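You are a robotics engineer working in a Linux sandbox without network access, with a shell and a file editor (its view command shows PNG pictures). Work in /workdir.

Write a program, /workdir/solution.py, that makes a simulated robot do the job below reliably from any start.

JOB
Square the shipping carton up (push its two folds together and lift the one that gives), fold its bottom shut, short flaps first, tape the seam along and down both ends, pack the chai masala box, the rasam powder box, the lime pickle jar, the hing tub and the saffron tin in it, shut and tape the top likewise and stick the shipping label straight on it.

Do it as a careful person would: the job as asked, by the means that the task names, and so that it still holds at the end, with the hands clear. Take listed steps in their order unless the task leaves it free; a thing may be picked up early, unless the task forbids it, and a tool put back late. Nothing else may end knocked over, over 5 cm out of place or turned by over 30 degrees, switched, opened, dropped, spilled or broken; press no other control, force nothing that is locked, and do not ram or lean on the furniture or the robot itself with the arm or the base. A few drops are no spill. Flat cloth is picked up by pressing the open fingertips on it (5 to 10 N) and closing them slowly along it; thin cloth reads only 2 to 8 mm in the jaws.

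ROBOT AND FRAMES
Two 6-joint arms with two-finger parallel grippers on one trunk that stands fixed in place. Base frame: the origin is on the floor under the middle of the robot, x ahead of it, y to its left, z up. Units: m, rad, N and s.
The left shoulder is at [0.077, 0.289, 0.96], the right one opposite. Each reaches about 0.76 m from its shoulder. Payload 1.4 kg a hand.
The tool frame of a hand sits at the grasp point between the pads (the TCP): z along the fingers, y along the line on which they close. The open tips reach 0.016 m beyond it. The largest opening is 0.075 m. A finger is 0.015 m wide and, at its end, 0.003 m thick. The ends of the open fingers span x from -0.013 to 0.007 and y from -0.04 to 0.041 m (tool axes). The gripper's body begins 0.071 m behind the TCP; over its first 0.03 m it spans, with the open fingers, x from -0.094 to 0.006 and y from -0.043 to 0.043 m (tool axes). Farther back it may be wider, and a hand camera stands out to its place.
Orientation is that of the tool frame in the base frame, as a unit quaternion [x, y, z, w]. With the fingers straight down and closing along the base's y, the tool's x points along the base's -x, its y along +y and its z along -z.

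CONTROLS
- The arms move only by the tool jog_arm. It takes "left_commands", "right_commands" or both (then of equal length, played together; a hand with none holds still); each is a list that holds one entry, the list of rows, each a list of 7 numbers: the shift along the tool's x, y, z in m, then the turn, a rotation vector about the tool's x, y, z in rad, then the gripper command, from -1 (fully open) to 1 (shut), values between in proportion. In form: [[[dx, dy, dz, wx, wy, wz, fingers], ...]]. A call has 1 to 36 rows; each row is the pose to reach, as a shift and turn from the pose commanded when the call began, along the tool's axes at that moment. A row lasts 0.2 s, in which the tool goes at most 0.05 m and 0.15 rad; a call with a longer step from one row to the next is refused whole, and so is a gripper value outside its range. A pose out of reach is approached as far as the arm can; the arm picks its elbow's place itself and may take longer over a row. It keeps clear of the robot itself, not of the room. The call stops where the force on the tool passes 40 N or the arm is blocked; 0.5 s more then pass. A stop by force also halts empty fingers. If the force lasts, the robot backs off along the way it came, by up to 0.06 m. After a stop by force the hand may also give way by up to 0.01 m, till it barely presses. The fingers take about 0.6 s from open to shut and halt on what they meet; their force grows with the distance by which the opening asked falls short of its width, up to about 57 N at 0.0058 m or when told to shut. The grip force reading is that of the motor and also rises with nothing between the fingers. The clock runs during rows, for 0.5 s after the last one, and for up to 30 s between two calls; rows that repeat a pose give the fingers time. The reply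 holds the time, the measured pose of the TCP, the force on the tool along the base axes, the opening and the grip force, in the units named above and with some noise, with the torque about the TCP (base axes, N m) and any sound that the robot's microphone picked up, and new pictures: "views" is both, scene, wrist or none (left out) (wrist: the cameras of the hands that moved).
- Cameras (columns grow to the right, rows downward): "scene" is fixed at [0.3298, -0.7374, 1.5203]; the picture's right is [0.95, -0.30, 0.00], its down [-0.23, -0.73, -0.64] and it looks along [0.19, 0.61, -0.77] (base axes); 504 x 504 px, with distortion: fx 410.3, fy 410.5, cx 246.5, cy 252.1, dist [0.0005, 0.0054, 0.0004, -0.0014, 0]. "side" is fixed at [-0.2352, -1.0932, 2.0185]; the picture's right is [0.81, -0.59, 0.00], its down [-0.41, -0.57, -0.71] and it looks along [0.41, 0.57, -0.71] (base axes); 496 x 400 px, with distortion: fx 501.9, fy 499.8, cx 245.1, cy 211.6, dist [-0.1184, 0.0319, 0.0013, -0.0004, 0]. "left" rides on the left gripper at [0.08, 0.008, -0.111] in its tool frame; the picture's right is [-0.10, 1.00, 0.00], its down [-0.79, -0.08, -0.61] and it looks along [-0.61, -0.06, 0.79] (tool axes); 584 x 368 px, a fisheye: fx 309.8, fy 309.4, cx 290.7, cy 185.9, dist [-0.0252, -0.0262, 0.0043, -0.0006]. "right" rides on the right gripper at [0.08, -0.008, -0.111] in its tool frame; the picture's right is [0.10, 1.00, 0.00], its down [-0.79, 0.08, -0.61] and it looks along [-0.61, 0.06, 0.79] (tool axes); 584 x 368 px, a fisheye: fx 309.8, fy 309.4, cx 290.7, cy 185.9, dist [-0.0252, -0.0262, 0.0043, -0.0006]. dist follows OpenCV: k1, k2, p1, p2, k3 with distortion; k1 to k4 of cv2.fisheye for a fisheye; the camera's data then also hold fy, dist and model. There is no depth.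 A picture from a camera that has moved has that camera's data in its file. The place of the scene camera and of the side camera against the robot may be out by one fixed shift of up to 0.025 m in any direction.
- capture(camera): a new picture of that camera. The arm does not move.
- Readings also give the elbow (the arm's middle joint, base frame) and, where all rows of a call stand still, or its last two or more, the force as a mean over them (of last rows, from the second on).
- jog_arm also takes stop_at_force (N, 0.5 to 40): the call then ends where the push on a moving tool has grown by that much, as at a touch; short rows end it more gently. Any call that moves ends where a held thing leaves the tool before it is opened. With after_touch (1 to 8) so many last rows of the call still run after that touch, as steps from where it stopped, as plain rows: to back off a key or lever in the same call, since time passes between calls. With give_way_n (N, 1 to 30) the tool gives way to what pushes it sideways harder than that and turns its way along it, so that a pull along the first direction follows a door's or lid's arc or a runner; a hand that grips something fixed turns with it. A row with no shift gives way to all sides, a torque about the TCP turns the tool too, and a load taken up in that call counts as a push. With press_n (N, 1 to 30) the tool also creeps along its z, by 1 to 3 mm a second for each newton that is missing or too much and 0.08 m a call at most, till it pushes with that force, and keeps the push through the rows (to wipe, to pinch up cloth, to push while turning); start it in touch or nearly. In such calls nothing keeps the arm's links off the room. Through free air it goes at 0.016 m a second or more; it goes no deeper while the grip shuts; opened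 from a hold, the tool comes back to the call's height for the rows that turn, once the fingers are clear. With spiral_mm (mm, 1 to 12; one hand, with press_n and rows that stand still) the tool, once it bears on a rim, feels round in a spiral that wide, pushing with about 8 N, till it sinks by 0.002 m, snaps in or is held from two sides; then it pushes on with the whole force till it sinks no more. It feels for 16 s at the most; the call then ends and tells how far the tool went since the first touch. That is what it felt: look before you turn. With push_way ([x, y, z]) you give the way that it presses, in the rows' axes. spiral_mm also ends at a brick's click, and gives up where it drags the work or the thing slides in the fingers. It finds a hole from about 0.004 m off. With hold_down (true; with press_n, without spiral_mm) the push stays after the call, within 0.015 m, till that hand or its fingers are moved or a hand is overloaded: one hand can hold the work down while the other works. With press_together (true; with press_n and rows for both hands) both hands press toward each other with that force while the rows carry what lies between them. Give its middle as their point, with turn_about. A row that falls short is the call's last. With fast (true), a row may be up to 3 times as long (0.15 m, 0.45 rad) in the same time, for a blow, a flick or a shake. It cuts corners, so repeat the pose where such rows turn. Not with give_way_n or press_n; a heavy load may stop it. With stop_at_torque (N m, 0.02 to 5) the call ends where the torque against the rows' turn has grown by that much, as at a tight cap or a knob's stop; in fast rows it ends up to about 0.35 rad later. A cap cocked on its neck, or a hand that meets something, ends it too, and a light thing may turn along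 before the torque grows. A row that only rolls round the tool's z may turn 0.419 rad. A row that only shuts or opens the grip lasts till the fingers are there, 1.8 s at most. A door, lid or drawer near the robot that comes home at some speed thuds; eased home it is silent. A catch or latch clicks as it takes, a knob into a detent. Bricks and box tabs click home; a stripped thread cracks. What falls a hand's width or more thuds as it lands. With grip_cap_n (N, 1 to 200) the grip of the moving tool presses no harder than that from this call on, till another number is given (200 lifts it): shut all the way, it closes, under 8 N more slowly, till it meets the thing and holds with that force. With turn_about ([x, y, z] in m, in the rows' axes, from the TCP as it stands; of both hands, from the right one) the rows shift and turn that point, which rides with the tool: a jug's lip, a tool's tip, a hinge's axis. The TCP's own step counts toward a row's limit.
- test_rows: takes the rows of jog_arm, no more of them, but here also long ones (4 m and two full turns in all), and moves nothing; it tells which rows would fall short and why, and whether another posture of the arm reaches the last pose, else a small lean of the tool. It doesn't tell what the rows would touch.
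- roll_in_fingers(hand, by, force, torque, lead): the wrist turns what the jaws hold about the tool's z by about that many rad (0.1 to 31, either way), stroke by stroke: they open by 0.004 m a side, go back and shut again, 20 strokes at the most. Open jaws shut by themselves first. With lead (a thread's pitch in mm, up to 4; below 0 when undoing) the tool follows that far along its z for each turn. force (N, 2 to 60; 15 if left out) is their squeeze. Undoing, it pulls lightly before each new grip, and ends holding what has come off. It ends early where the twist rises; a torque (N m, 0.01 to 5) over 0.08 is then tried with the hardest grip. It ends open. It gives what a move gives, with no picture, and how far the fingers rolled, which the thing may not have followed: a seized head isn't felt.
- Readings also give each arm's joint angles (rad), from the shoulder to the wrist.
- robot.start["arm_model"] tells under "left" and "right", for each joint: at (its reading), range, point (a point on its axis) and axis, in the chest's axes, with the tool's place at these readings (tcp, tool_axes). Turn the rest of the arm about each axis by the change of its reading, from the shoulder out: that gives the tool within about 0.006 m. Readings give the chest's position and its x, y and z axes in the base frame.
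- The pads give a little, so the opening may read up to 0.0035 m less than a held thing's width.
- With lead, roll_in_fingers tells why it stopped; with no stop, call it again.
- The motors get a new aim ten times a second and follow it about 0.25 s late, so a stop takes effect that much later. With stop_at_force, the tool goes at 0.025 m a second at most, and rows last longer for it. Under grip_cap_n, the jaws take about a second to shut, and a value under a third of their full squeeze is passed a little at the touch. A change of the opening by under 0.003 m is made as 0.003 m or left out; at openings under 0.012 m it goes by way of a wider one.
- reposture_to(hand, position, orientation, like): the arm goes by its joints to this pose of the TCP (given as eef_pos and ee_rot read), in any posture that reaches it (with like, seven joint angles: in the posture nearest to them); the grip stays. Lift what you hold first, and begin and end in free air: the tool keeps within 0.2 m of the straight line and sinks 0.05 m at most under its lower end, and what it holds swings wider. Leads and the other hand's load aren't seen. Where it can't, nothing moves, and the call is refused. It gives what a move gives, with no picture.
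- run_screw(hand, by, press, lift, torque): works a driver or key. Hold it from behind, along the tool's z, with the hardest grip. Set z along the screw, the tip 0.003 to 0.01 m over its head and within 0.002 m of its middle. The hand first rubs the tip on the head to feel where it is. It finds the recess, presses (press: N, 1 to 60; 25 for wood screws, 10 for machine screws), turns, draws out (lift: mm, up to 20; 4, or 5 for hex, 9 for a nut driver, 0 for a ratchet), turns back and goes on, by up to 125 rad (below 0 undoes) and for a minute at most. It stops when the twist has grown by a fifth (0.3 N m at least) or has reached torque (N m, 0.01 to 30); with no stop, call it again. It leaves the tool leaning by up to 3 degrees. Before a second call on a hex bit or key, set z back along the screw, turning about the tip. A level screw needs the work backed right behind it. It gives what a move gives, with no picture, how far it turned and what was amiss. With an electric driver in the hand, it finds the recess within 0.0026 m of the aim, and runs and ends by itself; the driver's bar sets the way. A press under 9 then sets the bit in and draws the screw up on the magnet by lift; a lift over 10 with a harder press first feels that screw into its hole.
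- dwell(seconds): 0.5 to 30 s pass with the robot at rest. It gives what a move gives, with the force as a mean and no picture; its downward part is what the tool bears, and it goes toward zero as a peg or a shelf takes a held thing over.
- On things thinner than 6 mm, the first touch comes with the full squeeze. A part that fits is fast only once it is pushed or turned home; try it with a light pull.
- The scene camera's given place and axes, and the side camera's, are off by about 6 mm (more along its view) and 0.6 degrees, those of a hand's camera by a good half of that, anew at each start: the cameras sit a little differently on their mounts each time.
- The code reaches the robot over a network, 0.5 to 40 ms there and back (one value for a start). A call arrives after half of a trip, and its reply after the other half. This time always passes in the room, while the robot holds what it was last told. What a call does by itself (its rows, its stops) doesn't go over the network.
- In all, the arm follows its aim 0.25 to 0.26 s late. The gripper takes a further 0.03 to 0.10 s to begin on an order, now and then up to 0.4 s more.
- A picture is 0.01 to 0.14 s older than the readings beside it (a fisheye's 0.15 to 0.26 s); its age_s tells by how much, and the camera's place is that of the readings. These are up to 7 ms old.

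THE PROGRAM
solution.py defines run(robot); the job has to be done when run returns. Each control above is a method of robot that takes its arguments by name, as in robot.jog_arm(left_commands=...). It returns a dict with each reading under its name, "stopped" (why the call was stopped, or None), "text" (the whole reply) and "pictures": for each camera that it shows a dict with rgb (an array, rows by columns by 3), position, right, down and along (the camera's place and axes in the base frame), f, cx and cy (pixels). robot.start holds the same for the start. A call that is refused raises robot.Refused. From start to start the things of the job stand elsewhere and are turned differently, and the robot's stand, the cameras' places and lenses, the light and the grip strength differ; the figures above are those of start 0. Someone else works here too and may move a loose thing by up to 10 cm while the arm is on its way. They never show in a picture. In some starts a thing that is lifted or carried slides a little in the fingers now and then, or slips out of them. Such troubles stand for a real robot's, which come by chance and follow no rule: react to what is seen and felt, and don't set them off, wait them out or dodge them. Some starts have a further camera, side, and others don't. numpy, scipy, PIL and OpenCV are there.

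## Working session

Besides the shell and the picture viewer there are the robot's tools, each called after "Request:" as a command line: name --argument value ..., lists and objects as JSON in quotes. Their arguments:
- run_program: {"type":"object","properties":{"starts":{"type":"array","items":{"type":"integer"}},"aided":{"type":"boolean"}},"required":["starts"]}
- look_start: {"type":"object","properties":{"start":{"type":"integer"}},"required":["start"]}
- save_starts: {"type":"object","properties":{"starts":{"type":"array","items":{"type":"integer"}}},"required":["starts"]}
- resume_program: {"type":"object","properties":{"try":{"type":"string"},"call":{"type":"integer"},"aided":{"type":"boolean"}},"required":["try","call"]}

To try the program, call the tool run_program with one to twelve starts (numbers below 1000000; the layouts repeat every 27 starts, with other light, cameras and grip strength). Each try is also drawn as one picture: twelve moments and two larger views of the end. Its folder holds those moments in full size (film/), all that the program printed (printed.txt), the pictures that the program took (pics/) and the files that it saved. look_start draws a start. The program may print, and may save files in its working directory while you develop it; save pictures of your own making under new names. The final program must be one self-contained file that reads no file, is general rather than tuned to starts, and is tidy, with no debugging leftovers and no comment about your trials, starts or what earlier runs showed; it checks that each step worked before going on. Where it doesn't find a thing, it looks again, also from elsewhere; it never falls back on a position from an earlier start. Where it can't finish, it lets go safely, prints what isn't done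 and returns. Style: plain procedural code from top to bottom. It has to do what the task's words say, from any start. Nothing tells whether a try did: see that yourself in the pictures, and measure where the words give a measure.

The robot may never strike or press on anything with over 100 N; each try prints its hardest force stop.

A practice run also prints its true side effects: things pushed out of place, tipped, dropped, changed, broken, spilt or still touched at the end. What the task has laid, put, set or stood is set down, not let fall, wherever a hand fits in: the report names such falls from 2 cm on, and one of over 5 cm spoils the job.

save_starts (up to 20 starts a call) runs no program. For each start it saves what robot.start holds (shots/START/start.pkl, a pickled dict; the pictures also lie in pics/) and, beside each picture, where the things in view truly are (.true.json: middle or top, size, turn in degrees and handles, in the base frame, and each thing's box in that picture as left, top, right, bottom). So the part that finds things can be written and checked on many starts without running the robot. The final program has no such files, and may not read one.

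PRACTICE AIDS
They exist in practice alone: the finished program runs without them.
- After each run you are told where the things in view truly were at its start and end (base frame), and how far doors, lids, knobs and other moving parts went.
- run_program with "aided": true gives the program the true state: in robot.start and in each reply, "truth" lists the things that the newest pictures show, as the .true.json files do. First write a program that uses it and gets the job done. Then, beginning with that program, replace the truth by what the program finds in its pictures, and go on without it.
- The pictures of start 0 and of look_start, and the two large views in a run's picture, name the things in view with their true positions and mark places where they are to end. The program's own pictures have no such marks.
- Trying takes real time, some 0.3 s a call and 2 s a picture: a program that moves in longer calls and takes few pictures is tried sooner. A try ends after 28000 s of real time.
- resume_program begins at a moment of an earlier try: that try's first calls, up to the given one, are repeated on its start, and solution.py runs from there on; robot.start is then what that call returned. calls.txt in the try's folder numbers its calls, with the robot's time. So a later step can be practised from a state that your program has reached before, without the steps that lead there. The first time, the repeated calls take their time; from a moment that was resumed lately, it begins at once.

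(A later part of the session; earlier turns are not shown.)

```bash
cd /workdir; wc src/*; cat tools/lg.sh
```

```text
      0       0       0 src/__pycache__
     64     452    3159 src/calib.py
    129     992    6344 src/carton.py
    233    1799   12400 src/erect.py
    153    1065    7593 src/fold.py
    134     807    4580 src/geo.py
    243    1412   10584 src/handling.py
     93     526    6881 src/harness.py
      1       9      58 src/head.txt
     85     460    3586 src/job.py
      0       0       0 src/joints.log
    282    1574   10738 src/motion.py
    118     811    6182 src/pack.py
     63     425    3044 src/scene.py
    192    1256    9076 src/seal.py
    127     978    6081 src/space.py
    192    1686   10826 src/things.py
    218    1582   10648 src/vision.py
   2327   15834  111780 total
#!/bin/bash
# lg.sh run [grep pattern]
for d in $(ls -d /workdir/runs/$1* | sort -t t -k3 -n); do echo "## $(basename $d)"; grep -E "${2:-.}" $d/log.txt | cut -c1-${W:-190}; done
```

```bash
cd /workdir/src; cat geo.py motion.py space.py
```

```text
import math
import numpy as np
import cv2
from scipy.spatial.transform import Rotation as Rot

np.set_printoptions(precision=4, suppress=True, linewidth=160)
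X, Y, Z = np.eye(3)
deg = math.radians


def V(*a):
    return np.array(a, float)


def unit(v):
    v = np.asarray(v, float)
    return v / np.linalg.norm(v)


def turned(v):
    return cv2.Rodrigues(np.asarray(v, float))[0]


def rot(axis, angle):
    return turned(unit(axis) * angle)


def rotvec(R):
    return Rot.from_matrix(R).as_rotvec()


def frame(z, y=None, x=None):
    z = unit(z)
    if y is None:
        y = np.cross(z, x)
    y = unit(y - z * (z @ y))
    return np.column_stack([np.cross(y, z), y, z])


DOWN = frame(-Z, Y)
LIM = np.array([[-2.583, 3.019], [-1.535, 2.059], [0.035, 3.054], [-1.535, 1.535], [0.035, 3.106], [-2.059, 2.059]])


def ik(hand, p, R):
    s = 1.0 if hand == 'right' else -1.0
    w = p + R @ V(-0.044, 0, -0.1663) - V(0.06, -0.3 * s, 0.96)
    a = math.atan2(w[1], w[0])
    L = rot(Z, -a) @ R
    yaw = math.asin(max(-1, min(1, L[1, 2])))
    pitch = math.atan2(-L[2, 2], L[0, 2])
    if pitch < -math.pi / 2:
        pitch += 2 * math.pi
    M = (rot(Y, pitch) @ rot(Z, yaw)).T @ L
    roll = math.atan2(M[2, 1], M[1, 1])
    r = math.hypot(w[0], w[1]) - 0.02 - 0.074 * math.cos(pitch)
    h = w[2] + 0.074 * math.sin(pitch)
    l1, l2, d = 0.264, 0.25224, math.hypot(r, h)
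    c = (d * d - l1 * l1 - l2 * l2) / (2 * l1 * l2)
    e = math.acos(max(-1, min(1, c)))
    q2 = math.atan2(r, h) - math.atan2(l2 * math.sin(e), l1 + l2 * math.cos(e))
    q3 = e + 0.24017
    q4 = pitch - q2 - (q3 - math.pi / 2)
    q = V(s * a, q2, q3, q4, math.pi / 2 - s * yaw, s * roll)
    margin = min((q - LIM[:, 0]).min(), (LIM[:, 1] - q).min(), e if c < 1 else (l1 + l2 - d) * 10)
    return q, margin


def fk(hand, q, jac=False):
    s = 1.0 if hand == 'right' else -1.0
    p, R = V(0.06, -0.3 * s, 0.96), np.eye(3)
    pts, axes = [], []
    for off, ax, a in ((V(0, 0, 0), s * Z, q[0]), (V(0.02, 0, 0), Y, q[1]), (V(0, 0, 0.264), Y, q[2] - math.pi / 2),
                       (V(0.245, 0, 0.06), Y, q[3]), (V(0.074, 0, 0), -s * Z, q[4] - math.pi / 2), (V(0, 0, 0), s * X, q[5])):
        p = p + R @ off
        pts.append(p)
        axes.append(R @ ax)
        R = R @ rot(ax, a)
    p, R = p + R @ V(0.1663, 0, -0.044), R @ np.column_stack([-Z, Y, X])
    if jac:
        return p, R, np.hstack([np.cross(axes, p - np.array(pts)), axes]).T, pts
    return p, R




def cam_of(pic):
    """Camera record: place, axes (columns right, down, along) and lens."""
    A = np.column_stack([pic['right'], pic['down'], pic['along']]).astype(float)
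    u, _, vt = np.linalg.svd(A)
    return dict(p=np.array(pic['position'], float), R=u @ vt, f=V(pic['f'], pic.get('fy', pic['f'])), c=V(pic['cx'], pic['cy']),
                k=np.array(pic.get('dist', [0] * 5), float), fish=pic.get('model') == 'fisheye', rgb=pic.get('rgb'))


def project(cam, P):
    Q = (np.asarray(P, float) - cam['p']) @ cam['R']
    k = cam['k']
    if cam['fish']:
        r = np.hypot(Q[..., 0], Q[..., 1]) + 1e-12
        t = np.arctan2(r, Q[..., 2])
        u = np.minimum(t, 1.45) ** 2
        xy = Q[..., :2] * (t * (1 + u * (k[0] + u * (k[1] + u * (k[2] + u * k[3])))) / r)[..., None]
    else:
        w = np.maximum(Q[..., 2], 1e-3)
        x, y = Q[..., 0] / w, Q[..., 1] / w
        u = np.minimum(x * x + y * y, 1.5)
        g = 1 + u * (k[0] + u * (k[1] + u * k[4]))
        xy = np.stack([x * g + 2 * k[2] * x * y + k[3] * (u + 2 * x * x), y * g + k[2] * (u + 2 * y * y) + 2 * k[3] * x * y], -1)
    return xy * cam['f'] + cam['c']


def rays(cam, px):
    xy = (np.asarray(px, float) - cam['c']) / cam['f']
    k = cam['k']
    if cam['fish']:
        r = np.hypot(xy[..., 0], xy[..., 1]) + 1e-12
        t = r.copy()
        for _ in range(8):
            u = np.minimum(t, 1.45) ** 2
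            t = r / (1 + u * (k[0] + u * (k[1] + u * (k[2] + u * k[3]))))
        d = np.concatenate([xy * (np.sin(t) / r)[..., None], np.cos(t)[..., None]], -1)
    else:
        x, y = xy[..., 0], xy[..., 1]
        for _ in range(8):
            u = x * x + y * y
            g = 1 + u * (k[0] + u * (k[1] + u * k[4]))
            x, y = (xy[..., 0] - 2 * k[2] * x * y - k[3] * (u + 2 * x * x)) / g, (xy[..., 1] - k[2] * (u + 2 * y * y) - 2 * k[3] * x * y) / g
        d = np.stack([x, y, np.ones_like(x)], -1)
        d /= np.linalg.norm(d, axis=-1, keepdims=True)
    return d @ cam['R'].T


def on_plane(cam, px, z):
    d = rays(cam, px)
    return cam['p'] + d * ((z - cam['p'][2]) / d[..., 2])[..., None]
from geo import *
import re
from types import SimpleNamespace

HANDS = ('left', 'right')
SIDE = {'left': 1.0, 'right': -1.0}
SLACK = V(0.0063, 0.004, 0.009, 0.014, 0.015, 0.017)
SLACK_BY_LOAD = V(0, 0.019, 0.006, 0.009, 0.018, 0)
STIFF = V(80, 80, 80, 10, 10, 10)
BACKLASH = V(0.003, 0.0015, 0.0005, 0.0015, 0.003, 0.004)
# One arm's unknowns: joint offsets (6), sag (4), shift and turn of its root (6), shift and turn of its camera (6).
ARM_MEAN = np.r_[np.zeros(6), 0.008, 0.0, 0.012, 0.012, np.zeros(12)]
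ARM_SPREAD = np.r_[0.012, 0.015, 0.02, 0.04, 0.04, 0.03, 0.008, 0.015, 0.01, 0.01, [0.008] * 3, [0.01] * 3, [0.003] * 3, [0.007] * 3]


G = SimpleNamespace()


class Trouble(Exception):
    """A step that could not be done."""


class Slipped(Trouble):
    """What a hand carried has left it."""


def log(*a):  # dev
    G.__dict__.get('say', print)(*a)  # dev


def begin(robot):
    G.robot, G.r, G.heard = robot, robot.start, ''
    G.cmd, G.q, G.way, G.bias, G.grip, G.arm, G.load, G.mount, G.push, G.point, G.held, G.empty = ({} for _ in range(12))
    G.fixed, G.cast, G.level, G.blocks, G.at = ({} for _ in range(5))
    G.box, G.carried, G.home, G.needed = SimpleNamespace(flaps={}), None, None, np.zeros((0, 4))
    for h in HANDS:
        G.arm[h], G.load[h], G.grip[h], G.way[h] = ARM_MEAN.copy(), None, -1.0, np.zeros(6)
        G.point[h], G.held[h] = Z * 0.016, np.zeros((0, 4))
        cam, (p, R) = cam_of(G.r['pictures'][h]), read_pose(h)
        G.mount[h] = (R.T @ (cam['p'] - p), R.T @ cam['R'])
        resync(h)


def read_pose(h):
    return np.array(G.r[h + '_eef_pos'], float), Rot.from_quat(G.r[h + '_ee_rot']).as_matrix()


def weight(h, q):
    """Rough torques of the arm's own weight on its joints."""
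    p, R, J, _ = fk(h, q, True)
    F = -Z * 11.8
    t = J.T @ np.r_[F, np.cross(R @ V(-0.04, 0, -0.12), F)]
    upper, fore = 0.264 * math.sin(q[1]), 0.176 * math.sin(q[1] + q[2] - 0.24)
    return V(0, (t[1] + 19.1 * upper + 12.8 * fore) / 8, (t[2] + 12.8 * fore) / 4, t[3], t[4], 0)


def unseen(h, q, way, arm):
    """What the joints truly stand beyond their readings: offsets, sag and backlash."""
    return arm[:6] + np.r_[0, arm[6:10], 0] * weight(h, q) - BACKLASH * way


def root(h):
    return V(0.06, 0.3 if h == 'left' else -0.3, 0.96)


def place_of(h, q, arm=None):
    arm = G.arm[h] if arm is None else arm
    p, R = fk(h, q)
    B = turned(arm[13:16])
    return root(h) + B @ (p - root(h)) + arm[10:13], B @ R


def solve(h, p, R):
    B = turned(G.arm[h][13:16])
    return ik(h, root(h) + B.T @ (p - G.arm[h][10:13] - root(h)), B.T @ R)


def reach(h, p, R):
    """Joints for a pose; where the elbow or the wrist would be at its end, the hand leans outward about its working point."""
    point, axis = p + R @ G.point[h], rot(Z, deg(heading(h, p))) @ Y
    for tilt in range(21):
        B = rot(axis, -deg(tilt)) @ R
        q = solve(h, point - B @ G.point[h], B)[0]
        if q[2] > 0.5 and q[3] < LIM[3, 1] - 0.1:
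            break
    G.eased = tilt  # dev
    if tilt > 8 and 'say' in vars(G) and time.time() - vars(G).get('told', 0) > 0.5: G.told = time.time(); log('   !! eased', h, tilt, p.round(3))  # dev
    return q


def joints(h):
    q = ik(h, *read_pose(h))[0]
    return q + unseen(h, q, G.way[h], G.arm[h])


def pose(h):
    return place_of(h, joints(h))


def aim(h):
    return place_of(h, G.q[h])


def resync(h):
    G.cmd[h], G.q[h], G.way[h], G.bias[h], G.push[h] = read_pose(h), joints(h), np.zeros(6), np.zeros(6), np.zeros(3)


def unload(h):
    G.load[h], G.point[h], G.held[h] = None, Z * 0.016, np.zeros((0, 4))


def anchor(h):
    """Makes the robot's commanded pose known again: it becomes the measured one."""
    G.r = G.robot.reposture_to(hand=h, position=G.r[h + '_eef_pos'], orientation=G.r[h + '_ee_rot'], like=G.r[h + '_joint angles'])
    resync(h)


def eye(h, p, R, arm=None):
    """Place and axes of a hand's camera when the tool stands at p, R."""
    arm = G.arm[h] if arm is None else arm
    return p + R @ (G.mount[h][0] + arm[16:19]), R @ turned(arm[19:22]) @ G.mount[h][1]


def view(name):
    """The newest picture of a camera, with its calibrated place."""
    cam = cam_of(G.r['pictures'][name])
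    if name in HANDS:
        cam['p'], cam['R'] = eye(name, *pose(name))
        cam['q'], cam['way'] = ik(name, *read_pose(name))[0], G.way[name]
    elif name in G.fixed:
        cam['p'], cam['R'] = G.fixed[name]
    cam['name'] = name
    return cam


def lead(h, q, way, push):
    """How far the joints' aims must lead to overcome friction, to bear the load and to push with the fingertips."""
    p, R, J, _ = fk(h, q, True)
    wrench = np.r_[push, np.cross(R @ G.point[h], push)]
    if G.load[h]:
        F = Z * G.load[h][0] * 9.81
        wrench += np.r_[F, np.cross(R @ G.load[h][1], F)]
    torque, own = J.T @ wrench, weight(h, q)
    borne = np.abs(own - torque / V(1, 8, 4, 1, 1, 1))
    return torque / STIFF + (SLACK + SLACK_BY_LOAD * borne) * way - V(0, 0.001, 0.001, 0.002, 0, 0) - V(0, 0.003, 0, 0, 0.01, 0) * own


def between(a, b, t):
    return a[0] + (b[0] - a[0]) * t, a[1] @ turned(rotvec(a[1].T @ b[1]) * t)


def span(a, b, step, turn):
    return max(1, math.ceil(np.linalg.norm(b[0] - a[0]) / step - 1e-6), math.ceil(np.linalg.norm(rotvec(a[1].T @ b[1])) / turn - 1e-6))


def go(ways, step=0.035, turn=0.12, **kw):
    """ways: {hand: [(p, R[, grip[, push]]), ...]}; the hands pass their way points together."""
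    last = {h: (*aim(h), G.grip[h], G.push[h]) for h in ways}
    track = {h: [] for h in ways}
    for i in range(max(len(w) for w in ways.values())):
        nxt = {}
        for h, w in ways.items():
            e = w[min(i, len(w) - 1)]
            nxt[h] = (*e, *last[h][len(e):])
        n = max(span(last[h], nxt[h], step, turn) for h in ways)
        for h in ways:
            for k in range(1, n + 1):
                q = reach(h, *between(last[h], nxt[h], k / n))
                track[h].append((q, nxt[h][2], last[h][3] + (nxt[h][3] - last[h][3]) * k / n))
        last = nxt
    return drive(track, **kw)


def drive(track, again=2, **kw):
    """Plays tracks of (joints, grip[, push]), with the aims led by the joints' friction and the sag under load.

    A hard touch stops the robot although the force does not last; the rest of the track is then played again."""
    track = {h: [(*e, G.push[h])[:3] for e in entries] for h, entries in track.items()}
    steps, index, prev = [], [], dict(G.cmd)
    way, q0 = dict(G.way), dict(G.q)
    for i in range(len(next(iter(track.values())))):
        now = {}
        for h in track:
            q, g, F = track[h][i]
            way[h] = np.clip(way[h] + (q - q0[h]) / 0.004, -1, 1)
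            G.bias[h] = G.bias[h] * np.exp(-np.abs(q - q0[h]) / 0.12 - np.abs(q - q0[h]).max() / 0.5)
            q0[h] = q
            qc = q - unseen(h, q, way[h], G.arm[h]) + G.bias[h] + lead(h, q, way[h], F)
            qc = np.clip(qc, LIM[:, 0] + V(0.01, 0.01, 0.26, 0.01, 0.03, 0.01), LIM[:, 1] - V(0.01, 0.01, 0.01, 0.01, 0.03, 0.01))
            now[h] = (fk(h, qc), g, q, way[h], F)
        n = max(span(prev[h], now[h][0], 0.048, 0.145) for h in track)
        steps += [{h: (between(prev[h], now[h][0], k / n), *now[h][1:]) for h in track} for k in range(1, n + 1)]
        index += [i] * n
        prev = {h: now[h][0] for h in track}
    for i in range(0, len(steps), 36):
        part, args = steps[i:i + 36], {}
        for h in track:
            p0, R0 = G.cmd[h]
            args[h + '_commands'] = [[[*map(float, R0.T @ (s[h][0][0] - p0)), *map(float, rotvec(R0.T @ s[h][0][1])), float(s[h][1])] for s in part]]
        G.r = G.robot.jog_arm(**args, **kw)
        G.heard += G.r['text']
        ended = re.search(r'(?:stopped in|out of reach[^:]*:) row (\d+)', G.r['text'])
        row = min(len(part), int(ended[1])) - 1 if ended else len(part) - 1
        for h in track:
            G.cmd[h], G.grip[h], G.q[h], G.way[h], G.push[h] = part[row][h]
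        if G.r['stopped']:
            why, holding = G.r['text'], {h: [(G.q[h], G.grip[h], G.push[h])] * 2 for h in HANDS if h not in track and G.push[h].any()}
            for h in HANDS:
                resync(h)
            if holding:
                drive(holding, 0)
            for h in re.findall(r'(left|right) hand\): the held thing left', why):
                if G.load[h]:
                    unload(h)
                    raise Slipped(f'something slipped out of the {h} hand')
            return again > 0 and 'passed its limit' in why and drive({h: track[h][index[i + row]:] + track[h][-1:] for h in track}, again - 1, **kw)
        if ended:
            for h in re.findall(r'(left|right) hand out of reach', G.r['text']):
                anchor(h)
            return False
    return True


def together(steps, **kw):
    """Both hands go through steps of {hand: way point}."""
    return go({h: [s[h] for s in steps] for h in HANDS}, **kw)


def settle(*hands, tries=2, tol=0.002):
    """Nudges the joints until the readings agree with the aims."""
    for _ in range(tries):
        track = {}
        for h in hands:
            e = G.q[h] - joints(h)
            a, b = aim(h), pose(h)
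            if np.linalg.norm(a[0] - b[0]) < tol and np.abs(e).max() < 0.012:
                continue
            big = np.abs(e) > V(0.0015, 0.0015, 0.002, 0.003, 0.004, 0.008)
            same = big & (np.sign(e) == np.sign(G.way[h]))
            G.bias[h] = np.clip(G.bias[h] + np.where(same, e, 0.5 * e * big), -0.05, 0.05)
            G.way[h] = np.where(big & ~same, np.sign(e), G.way[h])
            track[h] = [(G.q[h], G.grip[h])] * 2
        if not track:
            break
        drive(track)


def fingers(h, g, **kw):
    return drive({h: [(G.q[h], g)] * 2}, **kw)


def fingertip(h):
    p, R = pose(h)
    return p + R @ G.point[h]


def lag(h):
    return pose(h)[0] - aim(h)[0]


def dwell(t):
    G.r = G.robot.dwell(seconds=t)


def lean(heading, tilt, roll=0.0):
    """Tool axes: fingers tilted from straight down toward a heading, then rolled (degrees)."""
    return rot(Z, deg(heading)) @ rot(Y, -deg(tilt)) @ DOWN @ rot(Z, deg(roll))


def heading(h, p):
    return math.degrees(math.atan2(p[1] - (0.3 if h == 'left' else -0.3), p[0] - 0.06))


def tip(p, R, *g):
    return (np.asarray(p, float) - R[:, 2] * 0.016, R, *g)


def swing(goals, grip=None, rate=0.11, hold=0, **kw):
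    """Goes by the joints to {hand: (p, R)}."""
    end = {h: reach(h, *g[:2]) for h, g in goals.items()}
    n = 1 + int(max(np.abs(end[h] - G.q[h]).max() for h in end) / rate)
    return drive({h: [(G.q[h] + (end[h] - G.q[h]) * min(1, i / n), G.grip[h] if grip is None else grip) for i in range(1, n + hold + 1)] for h in end}, **kw)
from motion import *

TABLE = 0.74
# Balls (x, y, z, radius in the tool's frame) that make up a finger, and the rest of the hand.
FINGER = np.array([(.003, .001, .012, .004), (-.009, .001, .012, .004), (.002, .003, -.008, .005), (-.018, .003, -.008, .005),
                   (0, .007, -.032, .008), (-.017, .007, -.032, .008), (-.034, .007, -.032, .008),
                   (-.004, .011, -.058, .011), (-.028, .011, -.058, .011), (-.052, .011, -.058, .011), (-.08, .011, -.07, .012)])
PALM = np.array([(x, y, -.09, .02) for x in (-.014, -.044, -.074) for y in (-.026, 0, .026)] +
                [(-.044, 0, -.125, .034), (-.044, 0, -.166, .04), (.02, 0, -.14, .01), (.052, 0, -.128, .01), (.085, 0, -.116, .019)])


def balls(h, q, width=None):
    """Centres and radii of balls that cover an arm and what it holds; the first 22 are the fingers."""
    width = 0.0375 * (1 - G.grip[h]) if width is None else width
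    p, R, J, at = fk(h, q, True)
    finger = FINGER + V(0, width / 2, 0, 0)
    hand = np.vstack([finger, finger * V(1, -1, 1, 1), PALM, G.held[h]])
    up = J[3:, 4] * (1 if h == 'left' else -1)
    arm = [(*(at[4] + up * .05), .035), (*at[3], .042), (*at[2], .052)]
    arm += [(*(at[2] + (at[3] - at[2]) * t), .042) for t in (.2, .4, .6, .8)]
    arm = np.array(arm)
    P = np.vstack([p + hand[:, :3] @ R.T, arm[:, :3]])
    return root(h) + (P - root(h)) @ turned(G.arm[h][13:16]).T + G.arm[h][10:13], np.r_[hand[:, 3], arm[:, 3]]


def whole(h, q, width=None):
    """The same with the upper arm and the arm's foot, as the other arm meets it."""
    P, r = balls(h, q, width)
    at = fk(h, q, True)[3]
    more = [at[1] + (at[2] - at[1]) * t for t in (0, .25, .5, .75)] + [root(h) - Z * .05]
    return np.vstack([P, more]), np.r_[r, [.055] * 5]


def block(centre, yaw, size):
    return np.asarray(centre, float), rot(Z, yaw), np.asarray(size, float) / 2


def gaps(P, r, blocks):
    """Each ball's distance from the nearest block."""
    best = np.full(len(P), 1.0)
    for c, A, half in blocks:
        d = np.abs((P - c) @ A) - half
        best = np.minimum(best, np.linalg.norm(np.maximum(d, 0), axis=1) + np.minimum(d.max(1), 0))
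    return best - r


def other(h):
    return HANDS[1 - HANDS.index(h)]


def room(h, q, skip=(), width=None, mate=None):
    """An arm's distance from the things that are known, and from the other arm's balls."""
    P, r = balls(h, q, width)
    gap = gaps(P, r, [b for name, b in G.blocks.items() if name not in skip]).min()
    if mate is not None:
        gap = min(gap, (np.linalg.norm(P[:, None] - mate[0], axis=2) - r[:, None] - mate[1]).min())
    return gap


def merit(h, poses, touch=(), skip=(), width=None):
    """Above zero if some poses are all in reach and clear, up to 0.025 with ease. The fingers may touch some things; others are skipped."""
    solved = [solve(h, *e[:2]) for e in poses]
    ease = min(0.025, (min(m for q, m in solved) - 0.06) * 0.08)
    for q, _ in solved if ease > 0 else ():
        P, r = balls(h, q, width)
        gap = gaps(P, r, [b for name, b in G.blocks.items() if name not in skip and name not in touch])
        ease = min(ease, gap.min(), gaps(P[22:], r[22:], [G.blocks[name] for name in touch if name in G.blocks]).min())
    return ease


def strides(way, pace):
    out = []
    for a, b in zip(way, way[1:]):
        n = 1 + int(np.abs(b - a).max() / pace)
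        out += [a + (b - a) * i / n for i in range(1, n + 1)]
    return out


def route(h, goal, width, mate):
    """Joint way points to a goal that keep clear of everything; the roomiest that was found."""
    start = G.q[h]
    ends = [(q, room(h, q, (), width, mate)) for q in (start, goal)]

    def lack(way, worst):
        most = 0.0
        steps = strides(way, 0.07)
        for q in steps[1::3] + steps[::3] + steps[2::3]:
            need = min(0.03, *(gap - 0.003 + 0.04 * np.abs(q - e).max() for e, gap in ends))
            most = max(most, need - room(h, q, (), width, mate))
            if most >= worst:
                break
        return most

    best = (lack([start, goal], 9), [start, goal])
    rng = np.random.default_rng(0)
    for i in range(250):
        if best[0] <= 0:
            break
        spread, vias = 0.03 + i * 0.001, []
        for t in ((0.5,), (0.0, 1.0), (0.2, 0.8))[i % 3]:
            p, R = place_of(h, start + (goal - start) * t)
            d = rng.normal(0, spread, 3) * V(0.6, 0.6, 0.7)
            p = p + V(d[0], d[1], abs(d[2]) + spread / 2) - R[:, 2] * spread * rng.random()
            vias += [q for q, m in (solve(h, p, between((p, R), (p, lean(heading(h, p), 45)), k)[1]) for k in (0, 0.15, 0.3, 0.6)) if m > 0.3][:1]
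        way = [start, *vias, goal]
        best = min(best, (lack(way, best[0]), way), key=lambda e: e[0])
    if best[0] > 0: log('   !! route', h, round(best[0], 3), [round(e[1], 3) for e in ends])  # dev
    return best[1]


def travel(goals, grip=None, pace=0.11, hold=1, **kw):
    """Takes the hands by their joints to {hand: (p, R)}, round what is in the way."""
    end = {h: reach(h, *g[:2]) for h, g in goals.items()}
    grips = {h: G.grip[h] if grip is None else grip for h in end}
    width = {h: 0.0375 * (1 - min(grips[h], G.grip[h])) for h in end}
    if len(end) == 2:
        ways = {h: strides(route(h, end[h], width[h], None), pace) for h in end}
        n = max(map(len, ways.values()))
        ways = {h: [w[min(i, len(w) - 1)] for i in range(n + hold)] for h, w in ways.items()}
        apart = [room('left', a, G.blocks, width['left'], whole('right', b, width['right'])) for a, b in zip(ways['left'], ways['right'])]
        if min(apart) > min(0.04, apart[0] - 0.005, apart[-1] - 0.005):
            return drive({h: [(q, grips[h]) for q in ways[h]] for h in end}, 0, **kw)
    for h in sorted(end, key=lambda h: -room(h, end[h], G.blocks, width[h], whole(other(h), G.q[other(h)]))):
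        way = strides(route(h, end[h], width[h], whole(other(h), G.q[other(h)])), pace)
        if not drive({h: [(q, grips[h]) for q in way + way[-1:] * hold]}, 0, **kw):
            return False
    return True
```

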